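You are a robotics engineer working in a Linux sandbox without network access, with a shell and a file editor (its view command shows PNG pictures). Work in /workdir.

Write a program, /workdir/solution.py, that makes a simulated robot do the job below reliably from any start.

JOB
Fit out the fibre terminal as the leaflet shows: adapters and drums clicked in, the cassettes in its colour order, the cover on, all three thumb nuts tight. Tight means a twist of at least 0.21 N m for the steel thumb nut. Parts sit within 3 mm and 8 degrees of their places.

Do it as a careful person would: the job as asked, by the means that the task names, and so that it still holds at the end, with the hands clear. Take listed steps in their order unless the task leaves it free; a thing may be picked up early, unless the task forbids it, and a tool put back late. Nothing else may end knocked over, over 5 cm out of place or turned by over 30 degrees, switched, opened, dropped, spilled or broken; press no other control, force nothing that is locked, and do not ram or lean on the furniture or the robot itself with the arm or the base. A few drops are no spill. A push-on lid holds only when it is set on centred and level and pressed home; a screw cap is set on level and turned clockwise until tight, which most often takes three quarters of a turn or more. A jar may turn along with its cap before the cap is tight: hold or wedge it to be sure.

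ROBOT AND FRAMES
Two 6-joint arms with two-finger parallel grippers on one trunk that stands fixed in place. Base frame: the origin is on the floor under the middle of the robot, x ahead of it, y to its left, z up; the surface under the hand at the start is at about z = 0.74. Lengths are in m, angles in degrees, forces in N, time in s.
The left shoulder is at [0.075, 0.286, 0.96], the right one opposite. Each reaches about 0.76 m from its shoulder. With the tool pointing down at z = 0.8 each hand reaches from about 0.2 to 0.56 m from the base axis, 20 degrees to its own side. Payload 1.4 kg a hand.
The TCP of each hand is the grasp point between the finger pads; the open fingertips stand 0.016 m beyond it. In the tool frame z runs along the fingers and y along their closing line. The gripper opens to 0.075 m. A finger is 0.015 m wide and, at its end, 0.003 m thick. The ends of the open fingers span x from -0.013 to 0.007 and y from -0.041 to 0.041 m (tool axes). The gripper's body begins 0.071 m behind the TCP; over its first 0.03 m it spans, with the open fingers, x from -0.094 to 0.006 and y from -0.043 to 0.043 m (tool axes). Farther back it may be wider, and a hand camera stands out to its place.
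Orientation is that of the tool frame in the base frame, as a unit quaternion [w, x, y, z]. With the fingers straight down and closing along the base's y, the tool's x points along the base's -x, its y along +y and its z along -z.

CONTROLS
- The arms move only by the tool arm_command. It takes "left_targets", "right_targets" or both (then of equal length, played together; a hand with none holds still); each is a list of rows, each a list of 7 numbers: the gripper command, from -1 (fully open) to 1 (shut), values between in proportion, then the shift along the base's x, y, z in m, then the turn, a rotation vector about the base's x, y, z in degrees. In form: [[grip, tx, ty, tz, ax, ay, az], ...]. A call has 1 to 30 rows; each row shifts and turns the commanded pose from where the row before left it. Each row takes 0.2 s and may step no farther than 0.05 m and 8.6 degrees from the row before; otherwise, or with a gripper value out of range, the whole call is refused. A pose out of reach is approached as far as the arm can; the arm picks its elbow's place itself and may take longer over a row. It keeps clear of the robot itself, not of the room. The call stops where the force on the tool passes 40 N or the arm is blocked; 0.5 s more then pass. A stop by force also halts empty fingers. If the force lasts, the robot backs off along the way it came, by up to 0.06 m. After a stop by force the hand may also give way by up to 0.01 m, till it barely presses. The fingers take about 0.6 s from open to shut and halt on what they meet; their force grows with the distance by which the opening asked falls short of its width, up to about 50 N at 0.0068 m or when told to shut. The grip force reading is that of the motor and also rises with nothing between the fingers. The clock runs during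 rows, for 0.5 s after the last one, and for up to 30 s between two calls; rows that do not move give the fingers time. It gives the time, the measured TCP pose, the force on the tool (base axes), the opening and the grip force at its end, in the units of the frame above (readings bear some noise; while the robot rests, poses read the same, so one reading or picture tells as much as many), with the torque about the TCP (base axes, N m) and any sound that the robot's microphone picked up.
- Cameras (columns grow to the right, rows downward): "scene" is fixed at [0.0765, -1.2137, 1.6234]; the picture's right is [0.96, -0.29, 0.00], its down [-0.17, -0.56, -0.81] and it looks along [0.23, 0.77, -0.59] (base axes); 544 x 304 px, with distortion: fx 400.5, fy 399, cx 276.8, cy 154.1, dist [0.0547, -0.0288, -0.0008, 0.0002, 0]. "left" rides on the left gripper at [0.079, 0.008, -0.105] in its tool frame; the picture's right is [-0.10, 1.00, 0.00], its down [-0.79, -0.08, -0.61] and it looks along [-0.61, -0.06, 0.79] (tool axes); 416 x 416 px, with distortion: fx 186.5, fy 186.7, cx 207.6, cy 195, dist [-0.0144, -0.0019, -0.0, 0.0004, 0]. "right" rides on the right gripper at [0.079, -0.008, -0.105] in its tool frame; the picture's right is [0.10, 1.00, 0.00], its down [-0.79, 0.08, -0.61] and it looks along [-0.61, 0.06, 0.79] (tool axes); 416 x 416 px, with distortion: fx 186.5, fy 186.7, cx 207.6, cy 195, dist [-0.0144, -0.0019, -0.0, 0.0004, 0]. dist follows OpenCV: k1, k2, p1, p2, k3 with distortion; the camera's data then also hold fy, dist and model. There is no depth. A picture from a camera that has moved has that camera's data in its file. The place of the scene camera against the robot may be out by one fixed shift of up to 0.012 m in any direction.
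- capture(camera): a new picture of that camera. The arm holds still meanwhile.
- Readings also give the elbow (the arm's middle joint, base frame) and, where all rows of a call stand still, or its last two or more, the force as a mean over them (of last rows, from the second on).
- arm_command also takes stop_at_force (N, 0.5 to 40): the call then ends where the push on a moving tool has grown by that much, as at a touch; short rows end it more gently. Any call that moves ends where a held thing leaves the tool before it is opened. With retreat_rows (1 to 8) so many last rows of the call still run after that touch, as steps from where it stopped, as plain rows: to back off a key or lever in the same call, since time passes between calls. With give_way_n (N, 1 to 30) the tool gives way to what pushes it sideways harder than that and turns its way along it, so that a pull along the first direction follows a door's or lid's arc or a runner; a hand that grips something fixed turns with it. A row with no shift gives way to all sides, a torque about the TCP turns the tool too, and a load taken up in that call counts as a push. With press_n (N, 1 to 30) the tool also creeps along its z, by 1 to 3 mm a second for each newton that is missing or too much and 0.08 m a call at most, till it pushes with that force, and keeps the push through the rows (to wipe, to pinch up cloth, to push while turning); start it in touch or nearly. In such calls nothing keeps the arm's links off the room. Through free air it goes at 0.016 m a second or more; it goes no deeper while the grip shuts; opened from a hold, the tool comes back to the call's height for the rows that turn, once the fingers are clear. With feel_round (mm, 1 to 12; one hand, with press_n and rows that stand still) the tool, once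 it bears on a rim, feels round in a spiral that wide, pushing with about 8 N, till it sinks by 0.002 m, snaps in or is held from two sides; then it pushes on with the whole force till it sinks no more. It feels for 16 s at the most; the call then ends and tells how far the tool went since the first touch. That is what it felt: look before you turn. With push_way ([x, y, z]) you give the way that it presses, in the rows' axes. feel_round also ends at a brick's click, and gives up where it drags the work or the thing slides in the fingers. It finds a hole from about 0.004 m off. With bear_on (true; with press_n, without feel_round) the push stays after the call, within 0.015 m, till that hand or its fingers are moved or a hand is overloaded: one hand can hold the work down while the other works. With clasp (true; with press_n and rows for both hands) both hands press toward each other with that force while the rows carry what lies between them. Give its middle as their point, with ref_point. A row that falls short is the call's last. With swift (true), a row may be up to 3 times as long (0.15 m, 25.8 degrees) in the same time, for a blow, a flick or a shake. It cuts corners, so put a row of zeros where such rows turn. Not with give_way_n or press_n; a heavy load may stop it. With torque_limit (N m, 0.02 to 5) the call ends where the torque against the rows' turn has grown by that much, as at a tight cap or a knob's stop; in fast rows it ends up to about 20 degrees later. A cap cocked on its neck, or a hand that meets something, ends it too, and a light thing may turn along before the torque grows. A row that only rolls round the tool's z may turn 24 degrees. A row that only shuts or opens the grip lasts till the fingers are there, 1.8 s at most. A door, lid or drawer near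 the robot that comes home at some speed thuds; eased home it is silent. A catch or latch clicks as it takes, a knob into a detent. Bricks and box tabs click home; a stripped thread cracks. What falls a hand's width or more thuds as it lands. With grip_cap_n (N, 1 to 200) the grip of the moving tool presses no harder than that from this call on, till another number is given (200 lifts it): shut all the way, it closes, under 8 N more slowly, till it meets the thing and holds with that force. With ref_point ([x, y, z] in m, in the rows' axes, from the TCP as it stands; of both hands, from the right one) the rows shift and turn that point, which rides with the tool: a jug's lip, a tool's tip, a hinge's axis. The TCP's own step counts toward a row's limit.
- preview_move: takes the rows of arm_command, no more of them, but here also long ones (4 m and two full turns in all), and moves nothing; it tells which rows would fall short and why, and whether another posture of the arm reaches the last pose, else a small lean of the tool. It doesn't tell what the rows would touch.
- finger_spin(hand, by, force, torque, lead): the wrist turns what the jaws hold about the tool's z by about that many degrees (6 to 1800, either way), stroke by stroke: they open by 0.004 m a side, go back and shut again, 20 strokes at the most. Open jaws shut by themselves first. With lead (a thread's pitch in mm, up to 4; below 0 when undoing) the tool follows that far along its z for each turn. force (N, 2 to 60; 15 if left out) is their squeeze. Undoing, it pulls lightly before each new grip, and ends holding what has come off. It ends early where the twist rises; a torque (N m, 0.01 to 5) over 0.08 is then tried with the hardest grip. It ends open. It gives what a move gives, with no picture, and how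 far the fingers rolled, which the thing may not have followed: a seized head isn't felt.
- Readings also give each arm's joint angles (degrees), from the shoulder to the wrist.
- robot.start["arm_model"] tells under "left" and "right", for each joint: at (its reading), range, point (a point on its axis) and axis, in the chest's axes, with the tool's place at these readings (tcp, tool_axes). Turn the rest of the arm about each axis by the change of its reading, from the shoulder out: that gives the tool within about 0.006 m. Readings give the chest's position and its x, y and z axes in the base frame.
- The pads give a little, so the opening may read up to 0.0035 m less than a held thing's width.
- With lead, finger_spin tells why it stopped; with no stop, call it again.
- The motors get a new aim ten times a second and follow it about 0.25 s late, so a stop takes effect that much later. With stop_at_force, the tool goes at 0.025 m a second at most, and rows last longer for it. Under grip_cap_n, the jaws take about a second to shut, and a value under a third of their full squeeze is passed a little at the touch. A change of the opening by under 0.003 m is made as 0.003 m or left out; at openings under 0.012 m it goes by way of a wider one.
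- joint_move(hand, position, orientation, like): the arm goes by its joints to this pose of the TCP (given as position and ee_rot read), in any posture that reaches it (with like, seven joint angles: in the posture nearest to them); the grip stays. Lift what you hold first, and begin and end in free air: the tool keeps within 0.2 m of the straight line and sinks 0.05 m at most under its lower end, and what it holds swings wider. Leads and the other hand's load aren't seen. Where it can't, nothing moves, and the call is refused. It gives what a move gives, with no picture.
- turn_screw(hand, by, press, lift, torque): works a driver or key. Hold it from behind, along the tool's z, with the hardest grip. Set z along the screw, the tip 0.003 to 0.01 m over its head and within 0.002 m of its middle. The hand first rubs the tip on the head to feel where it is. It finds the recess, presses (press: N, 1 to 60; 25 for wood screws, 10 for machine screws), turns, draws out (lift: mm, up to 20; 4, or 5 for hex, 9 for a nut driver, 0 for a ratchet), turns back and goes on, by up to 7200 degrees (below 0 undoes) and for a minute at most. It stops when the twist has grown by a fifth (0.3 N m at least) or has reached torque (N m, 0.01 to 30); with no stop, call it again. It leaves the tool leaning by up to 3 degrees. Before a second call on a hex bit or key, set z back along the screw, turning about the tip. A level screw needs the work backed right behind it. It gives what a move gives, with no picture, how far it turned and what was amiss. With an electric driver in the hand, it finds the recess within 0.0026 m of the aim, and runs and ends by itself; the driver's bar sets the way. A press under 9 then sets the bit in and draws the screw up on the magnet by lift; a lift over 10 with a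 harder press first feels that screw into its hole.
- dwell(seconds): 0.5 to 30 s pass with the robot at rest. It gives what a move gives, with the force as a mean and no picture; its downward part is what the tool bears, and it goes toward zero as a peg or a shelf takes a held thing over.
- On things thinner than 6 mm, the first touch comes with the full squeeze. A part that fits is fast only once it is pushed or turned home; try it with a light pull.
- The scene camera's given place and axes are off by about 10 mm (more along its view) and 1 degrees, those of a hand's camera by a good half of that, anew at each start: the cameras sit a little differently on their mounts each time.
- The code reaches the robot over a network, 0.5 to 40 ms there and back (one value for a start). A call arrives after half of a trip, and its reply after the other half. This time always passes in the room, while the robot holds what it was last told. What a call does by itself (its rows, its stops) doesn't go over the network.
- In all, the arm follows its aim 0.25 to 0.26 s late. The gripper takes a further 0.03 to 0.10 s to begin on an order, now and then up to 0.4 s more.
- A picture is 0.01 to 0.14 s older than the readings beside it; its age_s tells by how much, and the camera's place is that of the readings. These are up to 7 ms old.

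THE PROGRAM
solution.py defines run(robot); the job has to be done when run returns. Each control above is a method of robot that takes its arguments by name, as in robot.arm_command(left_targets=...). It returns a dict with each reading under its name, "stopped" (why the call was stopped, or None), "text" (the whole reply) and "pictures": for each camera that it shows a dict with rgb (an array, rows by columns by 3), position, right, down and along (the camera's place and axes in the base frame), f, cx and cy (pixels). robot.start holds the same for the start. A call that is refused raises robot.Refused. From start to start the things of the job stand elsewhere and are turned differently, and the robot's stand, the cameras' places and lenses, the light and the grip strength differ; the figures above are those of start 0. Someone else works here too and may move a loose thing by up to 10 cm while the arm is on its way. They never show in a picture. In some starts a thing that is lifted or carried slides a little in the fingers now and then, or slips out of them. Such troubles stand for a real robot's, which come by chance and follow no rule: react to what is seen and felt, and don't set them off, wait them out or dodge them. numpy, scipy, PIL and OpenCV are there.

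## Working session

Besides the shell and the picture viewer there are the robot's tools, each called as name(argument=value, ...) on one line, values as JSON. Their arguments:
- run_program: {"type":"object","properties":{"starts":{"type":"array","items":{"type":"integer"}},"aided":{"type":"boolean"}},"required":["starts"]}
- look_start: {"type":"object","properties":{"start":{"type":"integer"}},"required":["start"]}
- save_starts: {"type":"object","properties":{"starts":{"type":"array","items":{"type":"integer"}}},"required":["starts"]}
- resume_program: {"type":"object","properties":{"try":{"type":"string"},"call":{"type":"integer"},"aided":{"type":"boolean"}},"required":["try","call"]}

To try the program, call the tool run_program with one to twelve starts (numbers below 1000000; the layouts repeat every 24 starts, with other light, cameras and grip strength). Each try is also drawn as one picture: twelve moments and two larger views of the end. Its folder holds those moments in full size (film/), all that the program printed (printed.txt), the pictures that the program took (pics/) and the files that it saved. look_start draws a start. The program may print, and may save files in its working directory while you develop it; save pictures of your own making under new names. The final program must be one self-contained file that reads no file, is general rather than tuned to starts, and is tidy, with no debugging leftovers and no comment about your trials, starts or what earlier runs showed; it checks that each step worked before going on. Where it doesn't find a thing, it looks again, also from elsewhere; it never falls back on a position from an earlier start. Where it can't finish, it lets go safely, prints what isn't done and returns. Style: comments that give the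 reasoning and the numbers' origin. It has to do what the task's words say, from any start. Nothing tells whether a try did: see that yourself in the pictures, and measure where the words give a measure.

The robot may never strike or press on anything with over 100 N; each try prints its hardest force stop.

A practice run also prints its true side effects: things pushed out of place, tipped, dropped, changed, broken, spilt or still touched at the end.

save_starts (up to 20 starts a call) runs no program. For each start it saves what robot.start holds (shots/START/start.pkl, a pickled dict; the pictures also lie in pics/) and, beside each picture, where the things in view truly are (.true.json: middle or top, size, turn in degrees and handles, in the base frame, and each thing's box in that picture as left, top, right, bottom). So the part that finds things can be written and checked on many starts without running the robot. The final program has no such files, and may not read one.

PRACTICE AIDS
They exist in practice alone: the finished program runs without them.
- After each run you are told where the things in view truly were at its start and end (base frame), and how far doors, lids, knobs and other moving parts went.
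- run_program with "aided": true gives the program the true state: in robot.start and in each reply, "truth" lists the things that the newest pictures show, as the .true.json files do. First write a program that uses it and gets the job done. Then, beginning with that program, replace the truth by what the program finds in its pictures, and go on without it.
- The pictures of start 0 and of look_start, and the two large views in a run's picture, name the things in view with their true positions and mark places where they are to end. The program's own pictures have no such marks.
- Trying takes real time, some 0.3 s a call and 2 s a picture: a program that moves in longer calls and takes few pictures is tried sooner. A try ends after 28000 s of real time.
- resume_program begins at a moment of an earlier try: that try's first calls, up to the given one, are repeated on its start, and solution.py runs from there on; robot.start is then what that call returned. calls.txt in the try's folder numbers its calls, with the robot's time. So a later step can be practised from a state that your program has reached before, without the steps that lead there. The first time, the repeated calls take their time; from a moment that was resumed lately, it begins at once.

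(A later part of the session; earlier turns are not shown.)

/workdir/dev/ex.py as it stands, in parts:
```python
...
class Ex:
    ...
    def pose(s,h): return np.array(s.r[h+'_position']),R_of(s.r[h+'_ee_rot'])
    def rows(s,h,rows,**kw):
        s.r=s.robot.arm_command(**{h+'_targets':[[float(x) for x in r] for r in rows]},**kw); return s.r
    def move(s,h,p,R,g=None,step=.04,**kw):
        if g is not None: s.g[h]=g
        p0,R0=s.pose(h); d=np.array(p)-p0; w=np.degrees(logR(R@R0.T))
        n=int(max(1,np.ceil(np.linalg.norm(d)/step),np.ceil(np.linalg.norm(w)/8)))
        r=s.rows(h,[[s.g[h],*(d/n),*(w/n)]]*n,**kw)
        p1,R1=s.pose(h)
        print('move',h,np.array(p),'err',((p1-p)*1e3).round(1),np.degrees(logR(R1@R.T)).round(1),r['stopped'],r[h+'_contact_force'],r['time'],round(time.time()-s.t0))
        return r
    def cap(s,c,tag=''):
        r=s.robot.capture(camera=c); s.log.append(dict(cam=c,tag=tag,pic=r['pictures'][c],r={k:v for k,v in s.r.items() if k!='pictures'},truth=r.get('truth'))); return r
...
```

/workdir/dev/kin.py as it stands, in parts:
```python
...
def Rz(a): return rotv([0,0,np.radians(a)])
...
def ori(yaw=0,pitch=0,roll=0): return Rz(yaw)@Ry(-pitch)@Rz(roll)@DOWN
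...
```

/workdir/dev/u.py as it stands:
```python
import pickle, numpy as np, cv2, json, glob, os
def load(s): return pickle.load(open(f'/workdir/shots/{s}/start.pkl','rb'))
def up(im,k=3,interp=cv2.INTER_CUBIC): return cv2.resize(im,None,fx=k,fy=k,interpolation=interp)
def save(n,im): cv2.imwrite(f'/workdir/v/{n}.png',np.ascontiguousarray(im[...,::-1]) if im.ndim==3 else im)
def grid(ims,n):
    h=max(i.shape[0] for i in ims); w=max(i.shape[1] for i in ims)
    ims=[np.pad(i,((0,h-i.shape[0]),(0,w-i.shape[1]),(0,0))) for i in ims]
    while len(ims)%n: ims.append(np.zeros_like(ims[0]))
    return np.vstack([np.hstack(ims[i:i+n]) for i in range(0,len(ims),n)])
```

```bash
cd /workdir/dev; head -22 ../runs/004_start0/printed.txt; python3 -c "
from u import *
L=pickle.load(open('../runs/004_start0/log.pkl','rb'))
ims=[l['pic']['rgb'][::-1,::-1] for l in L]
save('a',grid([i[150:] for i in ims],4))
save('b',grid([up(ims[i][200:],4) for i in (1,8)],1))
"
```

```text
wall 1798439205.1452742
move left [0.3  0.42 0.97] err [ 0.2  2.8 -0.7] [ 0.5 -0.1  0.1] None [-2.9, -1.9, -2.0] 2.4 3
move right [ 0.33 -0.2   0.95] err [ 0.8  0.4 -0.4] [-0.1  0.4 -0.5] None [3.1, -0.4, 0.5] 3.5 5
[0.3301, -0.2, 0.949] [0.6, -0.3, 0.5]
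[0.33, -0.1999, 0.949] [2.2, 0.5, 1.2]
[0.33, -0.1999, 0.949] [1.3, -0.4, 0.1]
0 1 [0.3305, -0.1998, 0.949] [0.0, 0.4, 0.1]
0 1 [0.3305, -0.2, 0.949] [-1.1, -1.2, -0.5]
0 1 [0.3308, -0.2002, 0.9487] [-1.6, -0.5, -1.3]
0 1 [0.332, -0.2005, 0.9491] [-1.2, -0.7, -1.0]
0 1 [0.3324, -0.2002, 0.9491] [-1.5, -1.1, -1.8]
0 1 [0.3332, -0.1998, 0.949] [-0.8, -0.2, -0.6]
0 -1 [0.3332, -0.1999, 0.9491] [-0.5, 0.0, 0.1]
0 -1 [0.333, -0.1996, 0.9491] [1.0, 0.2, -0.1]
0 -1 [0.333, -0.1996, 0.949] [1.5, 0.2, 0.1]
0 -1 [0.3329, -0.1995, 0.9499] [1.0, 0.3, -0.4]
0 -1 [0.3316, -0.1999, 0.9493] [2.0, 0.7, 0.5]
0 -1 [0.3307, -0.2, 0.9498] [3.2, 0.3, 1.2]
1 1 [0.3305, -0.1992, 0.9497] [-0.4, 0.4, -0.4]
1 1 [0.3301, -0.1983, 0.9494] [0.5, 0.6, 0.9]
1 1 [0.3296, -0.1974, 0.9496] [1.3, -0.1, -0.7]
1 1 [0.3292, -0.1961, 0.9497] [-0.2, -0.5, -0.3]
```

View /workdir/v/a.png

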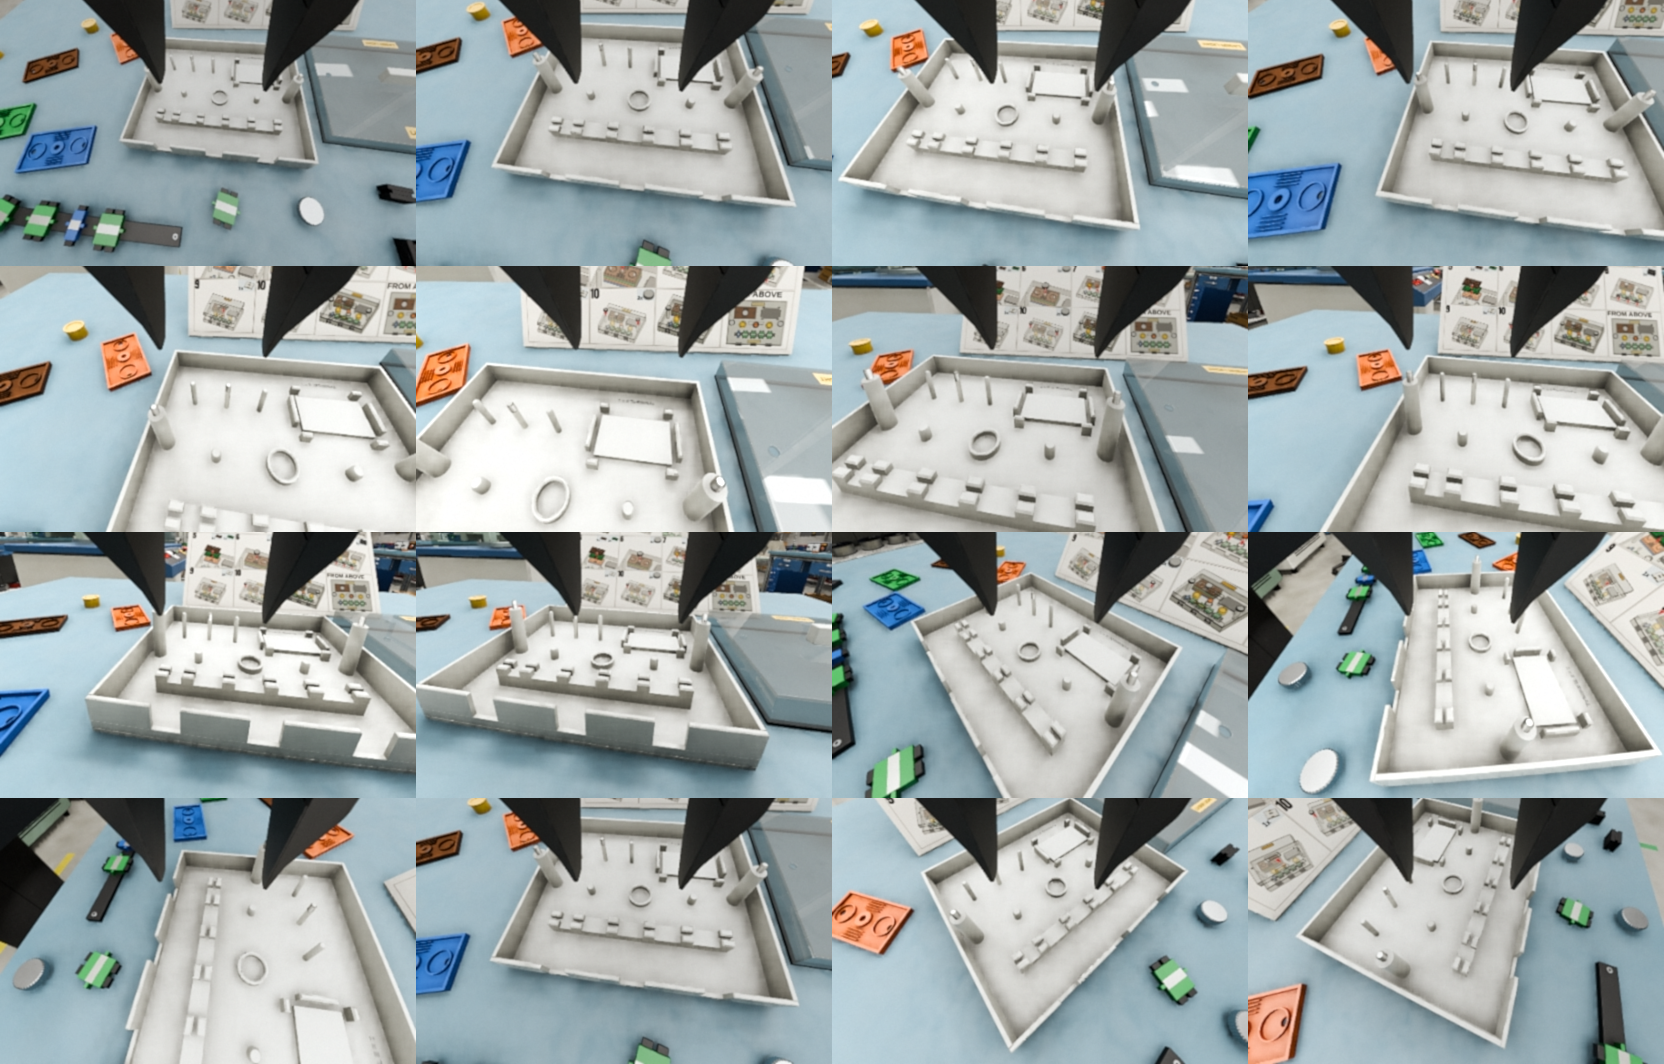

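View /workdir/v/b.png

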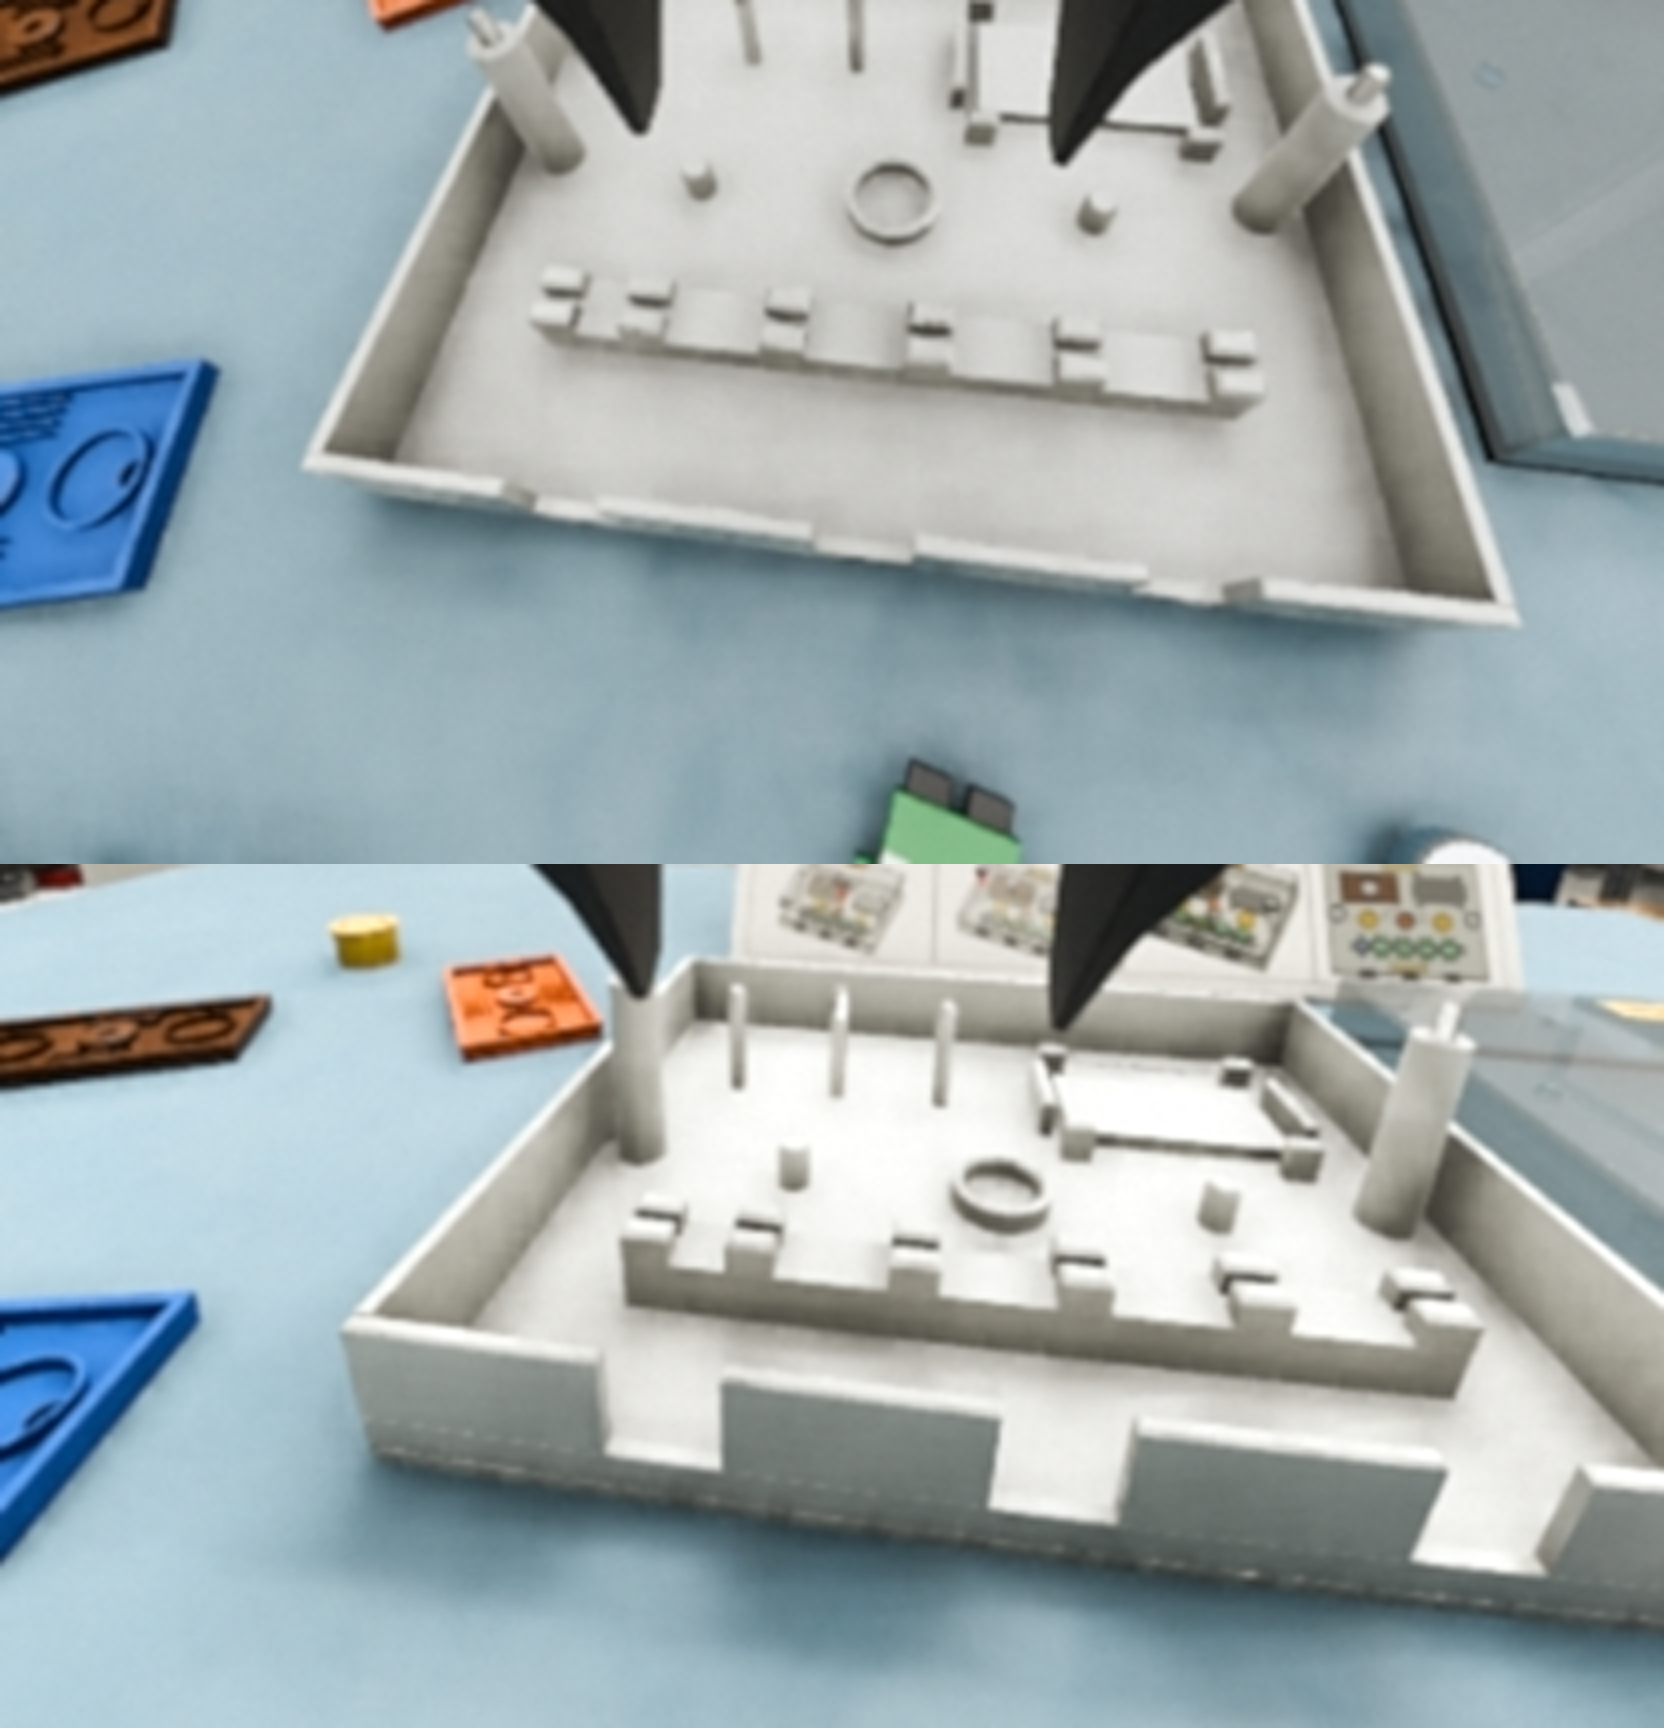

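save_starts(starts=[12,13,14,15,16,17,18,19,20,21,22,23])

```text
shots/12: start.pkl, pics/000_scene.true.json, pics/000_right.true.json, pics/000_left.true.json
shots/13: start.pkl, pics/000_scene.true.json, pics/000_right.true.json, pics/000_left.true.json
shots/14: start.pkl, pics/000_scene.true.json, pics/000_right.true.json, pics/000_left.true.json
shots/15: start.pkl, pics/000_scene.true.json, pics/000_right.true.json, pics/000_left.true.json
shots/16: start.pkl, pics/000_scene.true.json, pics/000_right.true.json, pics/000_left.true.json
shots/17: start.pkl, pics/000_scene.true.json, pics/000_right.true.json, pics/000_left.true.json
shots/18: start.pkl, pics/000_scene.true.json, pics/000_right.true.json, pics/000_left.true.json
shots/19: start.pkl, pics/000_scene.true.json, pics/000_right.true.json, pics/000_left.true.json
shots/20: start.pkl, pics/000_scene.true.json, pics/000_right.true.json, pics/000_left.true.json
shots/21: start.pkl, pics/000_scene.true.json, pics/000_right.true.json, pics/000_left.true.json
shots/22: start.pkl, pics/000_scene.true.json, pics/000_right.true.json, pics/000_left.true.json
shots/23: start.pkl, pics/000_scene.true.json, pics/000_right.true.json, pics/000_left.true.json
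```

```bash
cd /workdir; sed -i 's/^np.set_printoptions.*/&\nimport builtins\n_f=open("log.txt","w") if __import__("os").path.exists(".link") else None\ndef print(*a,**k): builtins.print(*a,**k,file=_f,flush=True)/' dev/ex.py
cat > solution.py <<'E'
import sys; sys.path.insert(0,'/workdir/dev')
from ex import *
def run(robot):
    e=Ex(robot)
    e.move('left',[.3,.3,.97],ori())
    e.move('right',[.3,-.3,.95],ori())
    def look(h,tgt,yaw,pitch,dist,off=14,tag=''):
        R=ori(yaw,pitch); a=np.radians(off); cam=np.array([.079,.008 if h=='left' else -.008,-.105])
        p=np.array(tgt)-R@(cam+dist*np.array([-np.sin(a),0,np.cos(a)]))
        assert p[2]>.785,p
        e.move(h,p,R); e.cap(h,tag)
    for tgt,tag in (([.295,.06,.75],'adapter'),([.378,.112,.745],'cassette'),([.274,.298,.745],'splitter'),([.55,.36,.745],'drum')):
        for yaw,pitch,dist,off in ((0,0,.16,10),(-10,30,.115,-8),(-80,25,.125,-5)):
            if tag=='drum' and pitch==0: continue
            try: look('left',tgt,yaw,pitch,dist,off,tag)
            except AssertionError as x: print('skip',x); look('left',tgt,yaw,pitch,dist+.02,off,tag)
    e.move('left',[.3,.35,.97],ori())
    for tgt,tag in (([.31,-.33,.75],'grommet'),([.3,-.235,.745],'nut'),([.259,-.522,.755],'capsule'),([.511,-.419,.79],'cover')):
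        for yaw,pitch,dist,off in ((0,0,.18,10),(10,30,.13,-8),(70,25,.14,-5)):
            if tag=='cover': dist+=.04
            look('right',tgt,yaw,pitch,dist,off,tag)
    e.save()
    e.move('right',[.4,-.2,.9],ori())
    # front wall between two notches
    e.move('right',[.384,-.165,.83],ori(88),g=-.2)
    e.cap('right','pre')
    e.move('right',[.384,-.165,.775],ori(88),stop_at_force=12)
    e.rows('right',[[1,0,0,0,0,0,0]]*2); e.g['right']=1; print(e.r['text'])
    e.cap('right','grip')
    p,R=e.pose('right')
    e.move('right',p+[0,0,.05],R,step=.01); print(e.r['text']); e.cap('scene'); e.cap('right')
    e.move('right',p+[-.02,0.02,.05],Rz(-35)@R,step=.01); e.cap('scene')
    e.move('right',p+[-.02,0.02,.0],Rz(-35)@R,step=.01); 
    e.rows('right',[[-1,0,0,0,0,0,0]]*2); e.g['right']=-1
    e.move('right',p+[-.02,0.02,.15],Rz(-35)@R); e.cap('scene')
    e.save()
E
cd dev; python3 -c "
from u import *
for s in range(24):
    seen={}
    for c in ('scene','left','right'):
        for t in json.load(open(f'../shots/{s}/pics/000_{c}.true.json'))['things']: seen[(t['name'],tuple(t['centre']))]=t
    rad=lambda c:min(np.hypot(c[0]-.06,c[1]-.3),np.hypot(c[0]-.06,c[1]+.3))
    if s>=12: print(s,[(k[0][:4],k[1][:2],seen[k]['yaw']) for k in seen if 'housing' in k[0] or 'cover' in k[0]],' '.join(f'{k[0].split()[0][:4]}:{rad(k[1]):.2f}' for k in sorted(seen) if rad(k[1])>.52 or rad(k[1])<.24), 'strip',np.median([k[1][0] for k in seen if 'adapter' in k[0]]), [ (k[0],seen[k]['tilt']) for k in seen if seen[k]['tilt']],len(seen))
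save('c',grid([load(s)['pictures']['scene']['rgb'] for s in range(12,24)],3))
"
```

```text
12 [('term', (0.572, 0.006), -175.0), ('clea', (0.6, -0.325), -87.0)] brow:0.74 cabl:0.58 clea:0.54 oran:0.63 term:0.59 strip 0.395 [('twin adapter', 21)] 16
13 [('term', (0.623, 0.038), -104.0), ('clea', (0.725, -0.347), 169.0)] blue:0.58 brow:0.72 clea:0.67 desi:0.56 oran:0.64 term:0.62 strip 0.445 [] 16
14 [('term', (0.524, 0.015), -84.0), ('clea', (0.539, -0.408), 78.0)] blue:0.58 brow:0.72 cabl:0.60 oran:0.56 term:0.54 strip 0.345 [] 16
15 [('term', (0.553, -0.064), -98.0), ('clea', (0.553, -0.413), 82.0)] blue:0.52 brow:0.69 gree:0.52 term:0.55 strip 0.346 [] 16
16 [('term', (0.501, -0.063), -91.0), ('clea', (0.534, -0.398), -93.0)] brow:0.52 gree:0.57 oran:0.63 strip 0.345 [] 16
17 [('term', (0.581, -0.116), -4.0), ('clea', (0.595, -0.441), -96.0)] brow:0.55 clea:0.55 gree:0.58 oran:0.65 term:0.55 strip 0.395 [] 16
18 [('term', (0.455, -0.113), -92.0), ('clea', (0.493, -0.489), -2.0)] brow:0.61 oran:0.54 strip 0.298 [('twin adapter', 18)] 16
19 [('term', (0.525, 0.045), -89.0), ('clea', (0.555, -0.26), -92.0)] brow:0.72 oran:0.56 term:0.53 strip 0.345 [] 16
20 [('term', (0.493, -0.041), -100.0), ('clea', (0.554, -0.394), 94.0)] blue:0.22 brow:0.67 cabl:0.20 twin:0.24 strip 0.295 [] 16
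21 [('term', (0.505, -0.065), -90.0), ('clea', (0.645, -0.424), -178.0)] brow:0.64 clea:0.60 oran:0.62 strip 0.345 [] 16
22 [('term', (0.455, -0.115), -90.0), ('clea', (0.512, -0.454), 93.0)] brow:0.53 cabl:0.22 oran:0.54 strip 0.295 [('twin adapter', 25)] 16
23 [('term', (0.593, 0.093), -89.0), ('clea', (0.646, -0.188), -89.0)] blue:0.55 brow:0.64 cabl:0.69 clea:0.60 gree:0.58 oran:0.73 term:0.57 strip 0.447 [('twin adapter', 22)] 16
```

View /workdir/v/c.png

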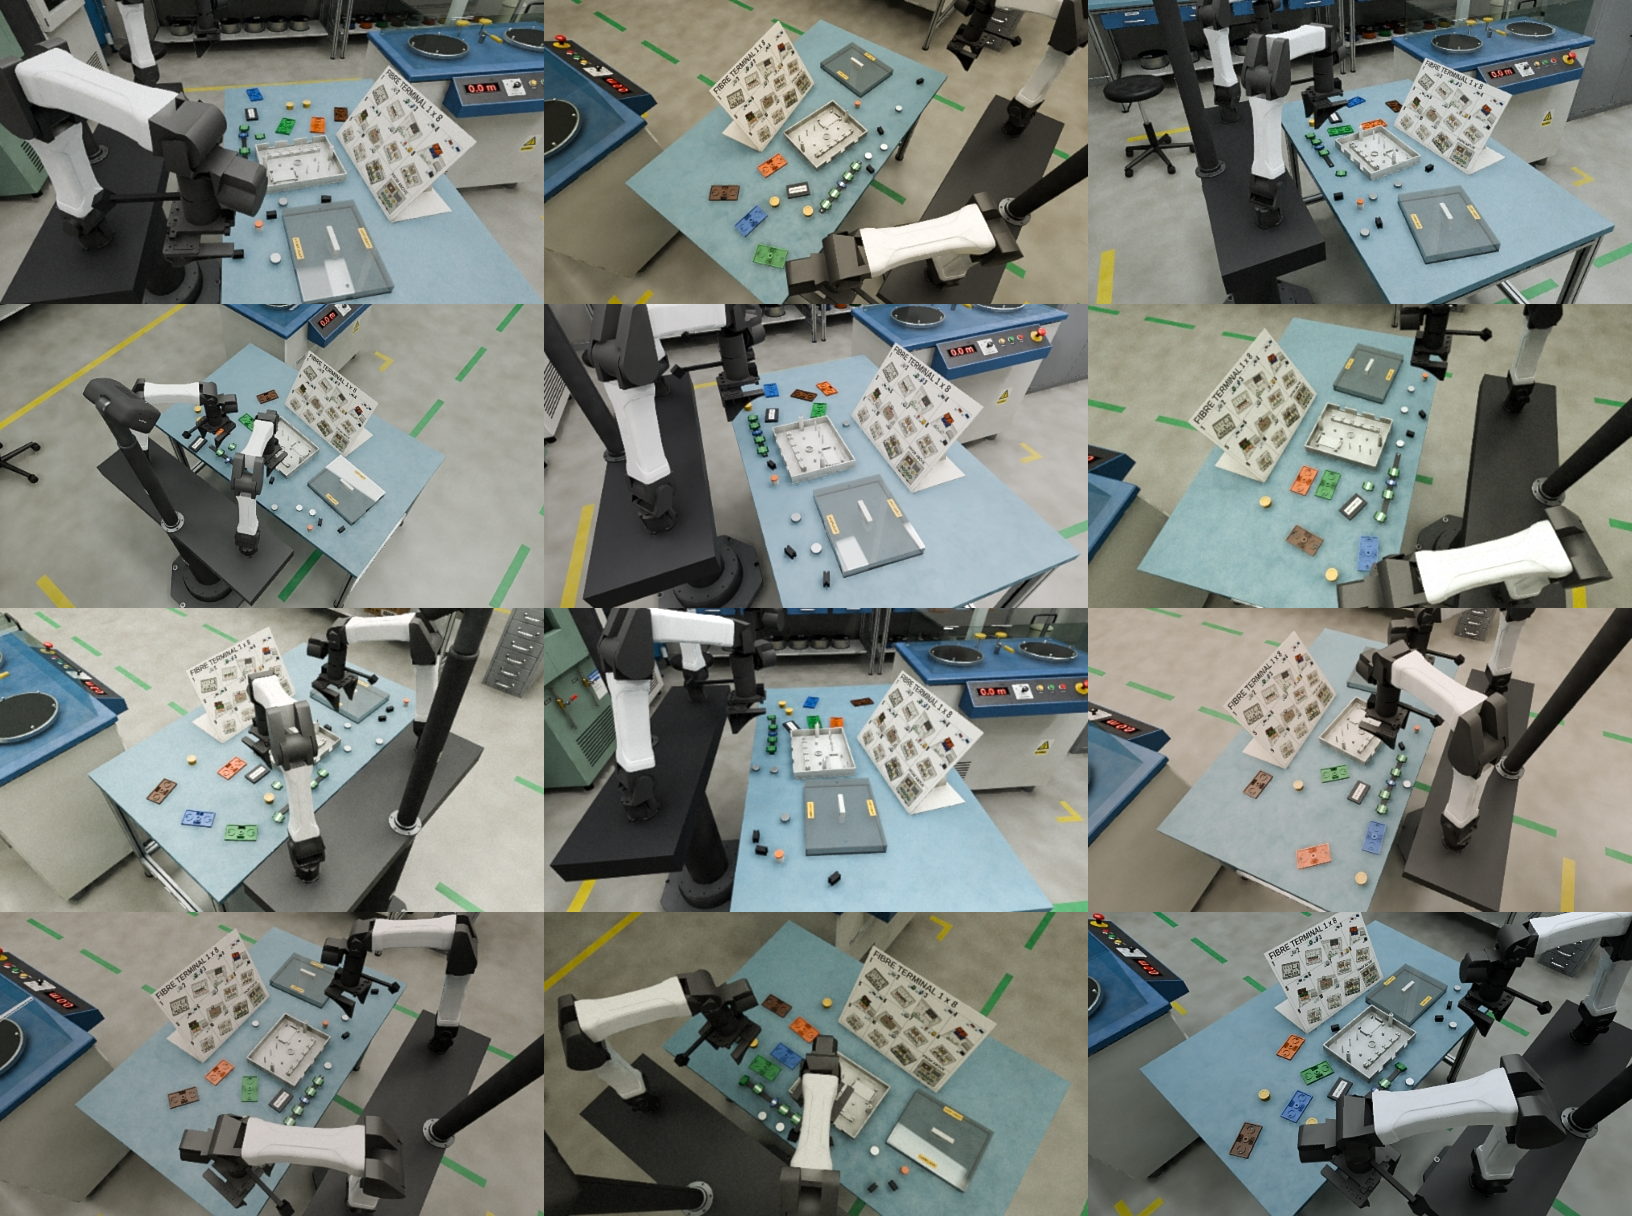

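run_program(starts=[0], aided=true)

```text
start 0: the program ran to its end; ended at 71 s after 64 calls; force stops 0; side effects: none; picture: runs/006_start0/film.png
truly, at the start (base frame, m): terminal housing middle [0.488, -0.126, 0.777], turned -92.0 degrees; splitter cartridge middle [0.274, 0.298, 0.746], turned -131.0 degrees; blue splice cassette middle [0.378, 0.112, 0.744], turned -78.0 degrees; orange splice cassette middle [0.603, 0.083, 0.744], turned -146.0 degrees; green splice cassette middle [0.406, 0.239, 0.744], turned -73.0 degrees; brown splice cassette middle [0.537, 0.223, 0.744], turned -63.0 degrees; desiccant capsule middle [0.259, -0.522, 0.755], turned -138.0 degrees; cable grommet middle [0.296, -0.338, 0.751], turned 178.0 degrees; cable grommet middle [0.354, -0.348, 0.751], turned 82.0 degrees; cable grommet middle [0.271, -0.285, 0.751], turned -99.0 degrees; clear cover middle [0.511, -0.419, 0.768], turned -94.0 degrees; single adapter middle [0.295, 0.033, 0.753], turned -90.0 degrees; twin adapter middle [0.294, 0.134, 0.753], turned -102.0 degrees; twin adapter middle [0.295, 0.078, 0.753], turned -90.0 degrees; twin adapter middle [0.295, -0.008, 0.753], turned -90.0 degrees; twin adapter middle [0.327, -0.141, 0.745], turned -104.0 degrees
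truly, at the end (base frame, m): terminal housing middle [0.48, -0.175, 0.797], turned -127.0 degrees; splitter cartridge middle [0.274, 0.298, 0.746], turned -131.0 degrees; blue splice cassette middle [0.378, 0.112, 0.744], turned -78.0 degrees; orange splice cassette middle [0.603, 0.083, 0.744], turned -146.0 degrees; green splice cassette middle [0.406, 0.239, 0.744], turned -73.0 degrees; brown splice cassette middle [0.537, 0.223, 0.744], turned -63.0 degrees; desiccant capsule middle [0.259, -0.522, 0.755], turned -138.0 degrees; cable grommet middle [0.296, -0.338, 0.751], turned 178.0 degrees; cable grommet middle [0.354, -0.348, 0.751], turned 82.0 degrees; cable grommet middle [0.271, -0.285, 0.751], turned -99.0 degrees; clear cover middle [0.509, -0.423, 0.768], turned -94.0 degrees; single adapter middle [0.295, 0.033, 0.753], turned -90.0 degrees; twin adapter middle [0.294, 0.134, 0.753], turned -102.0 degrees; twin adapter middle [0.295, 0.078, 0.753], turned -90.0 degrees; twin adapter middle [0.295, -0.008, 0.753], turned -90.0 degrees; twin adapter middle [0.327, -0.141, 0.745], turned -104.0 degrees
```

```bash
cd /workdir/dev; grep -v '^left_\|^chest' ../runs/006_start0/log.txt | tail -32 | cut -c1-150; python3 -c "
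from u import *
L=pickle.load(open('../runs/006_start0/log.pkl','rb'))
print([l['tag'] for l in L])
ims=[l['pic']['rgb'][::-1,::-1] for l in L]
save('a',grid([up(i[120:330,100:330],2.4) for i in ims[:11]],3))
save('b',grid([up(i[120:330,100:330],2.4) for i in ims[11:23]],3))
save('c',grid([l['pic']['rgb'] if l['cam']=='scene' else l['pic']['rgb'][::-1,::-1][100:] for l in L[23:]],3))
"
```

```text
move right [ 0.2748 -0.4553  0.8248] err [-0.7  0.8  0.1] [ 1.  -0.2 -0.7] None [-0.6, 0.1, -0.6] 47.0 85
move right [ 0.5518 -0.411   0.9017] err [-35.2  -5.2  -7.9] [ 1.8 -3.2  9.3] None [0.9, -0.3, -1.1] 49.4 89
move right [ 0.566  -0.4012  0.8962] err [-0.9 -1.3 -4.5] [-0.1  0.9 -0.3] None [6.4, -2.3, -0.3] 50.7 93
move right [ 0.5221 -0.3651  0.8974] err [ 0.1 -0.5  3.2] [ 0.3 -0.1 -0.4] None [-3.1, 0.7, -1.4] 52.9 96
move right [ 0.4 -0.2  0.9] err [3.6 1.9 0.3] [ 0.6 -0.7  0.5] None [-2.0, -0.5, -0.1] 55.5 101
move right [ 0.384 -0.165  0.83 ] err [-2.1 -0.3 -1.6] [-0.7  0.1 -0.4] None [-0.2, 0.3, 0.7] 58.3 105
move right [ 0.384 -0.165  0.775] err [0.6 0.3 3.1] [-0.2 -0.5  0.1] None [-2.9, -2.4, 1.5] 61.0 109
time: 62.4
right_position: [0.3842, -0.1641, 0.7764]
right_ee_rot: [0.004, -0.696, 0.718, -0.003]
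right_contact_force: [0.0, 0.6, 1.1]
right_mean force: [-0.23, 0.25, 0.86]
right_moment: [0.12, -0.14, 0.03]
right_grip_width: 0.0032
right_grasp_force: 49.9
right_joint angles: [29.1, 35.5, 0.0, 107.1, 36.8, 90.3, -59.3]
right_elbow: [0.2107, -0.216, 1.175]
right joints allow a turn about the tool's z of: [190.0, -50.0]
move right [ 0.3842 -0.1641  0.8264] err [-17.   -7.3 -13.4] [-1.2  4.1 -0.1] None [0.1, 0.1, -5.3] 64.1 117
time: 64.1
right_position: [0.3672, -0.1714, 0.813]
right_ee_rot: [-0.029, -0.695, 0.718, 0.014]
right_contact_force: [0.1, 0.1, -5.3]
right_moment: [-0.18, 0.38, -0.02]
right_grip_width: 0.0032
right_grasp_force: 50.0
right_joint angles: [28.9, 30.9, 0.0, 105.1, 47.7, 89.3, -59.3]
right_elbow: [0.1959, -0.2251, 1.1859]
right joints allow a turn about the tool's z of: [190.0, -50.0]
move right [ 0.3642 -0.1441  0.8264] err [1.2 5.1 2.8] [-0.7 -0.4  0.2] None [-0.9, -0.9, -4.9] 65.8 122
move right [ 0.3642 -0.1441  0.7764] err [ 8.9 -2.  16.1] [-2.5 -2.9  0.2] None [-1.0, 1.9, 6.4] 67.6 128
move right [ 0.3642 -0.1441  0.9264] err [  5.3   5.2 -12.1] [ 2.  -0.2  0. ] None [2.9, 1.9, -0.8] 71.1 136
['adapter', 'adapter', 'adapter', 'cassette', 'cassette', 'cassette', 'splitter', 'splitter', 'splitter', 'drum', 'drum', 'grommet', 'grommet', 'grommet', 'nut', 'nut', 'nut', 'capsule', 'capsule', 'capsule', 'cover', 'cover', 'cover', 'pre', 'grip', '', '', '', '']
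```

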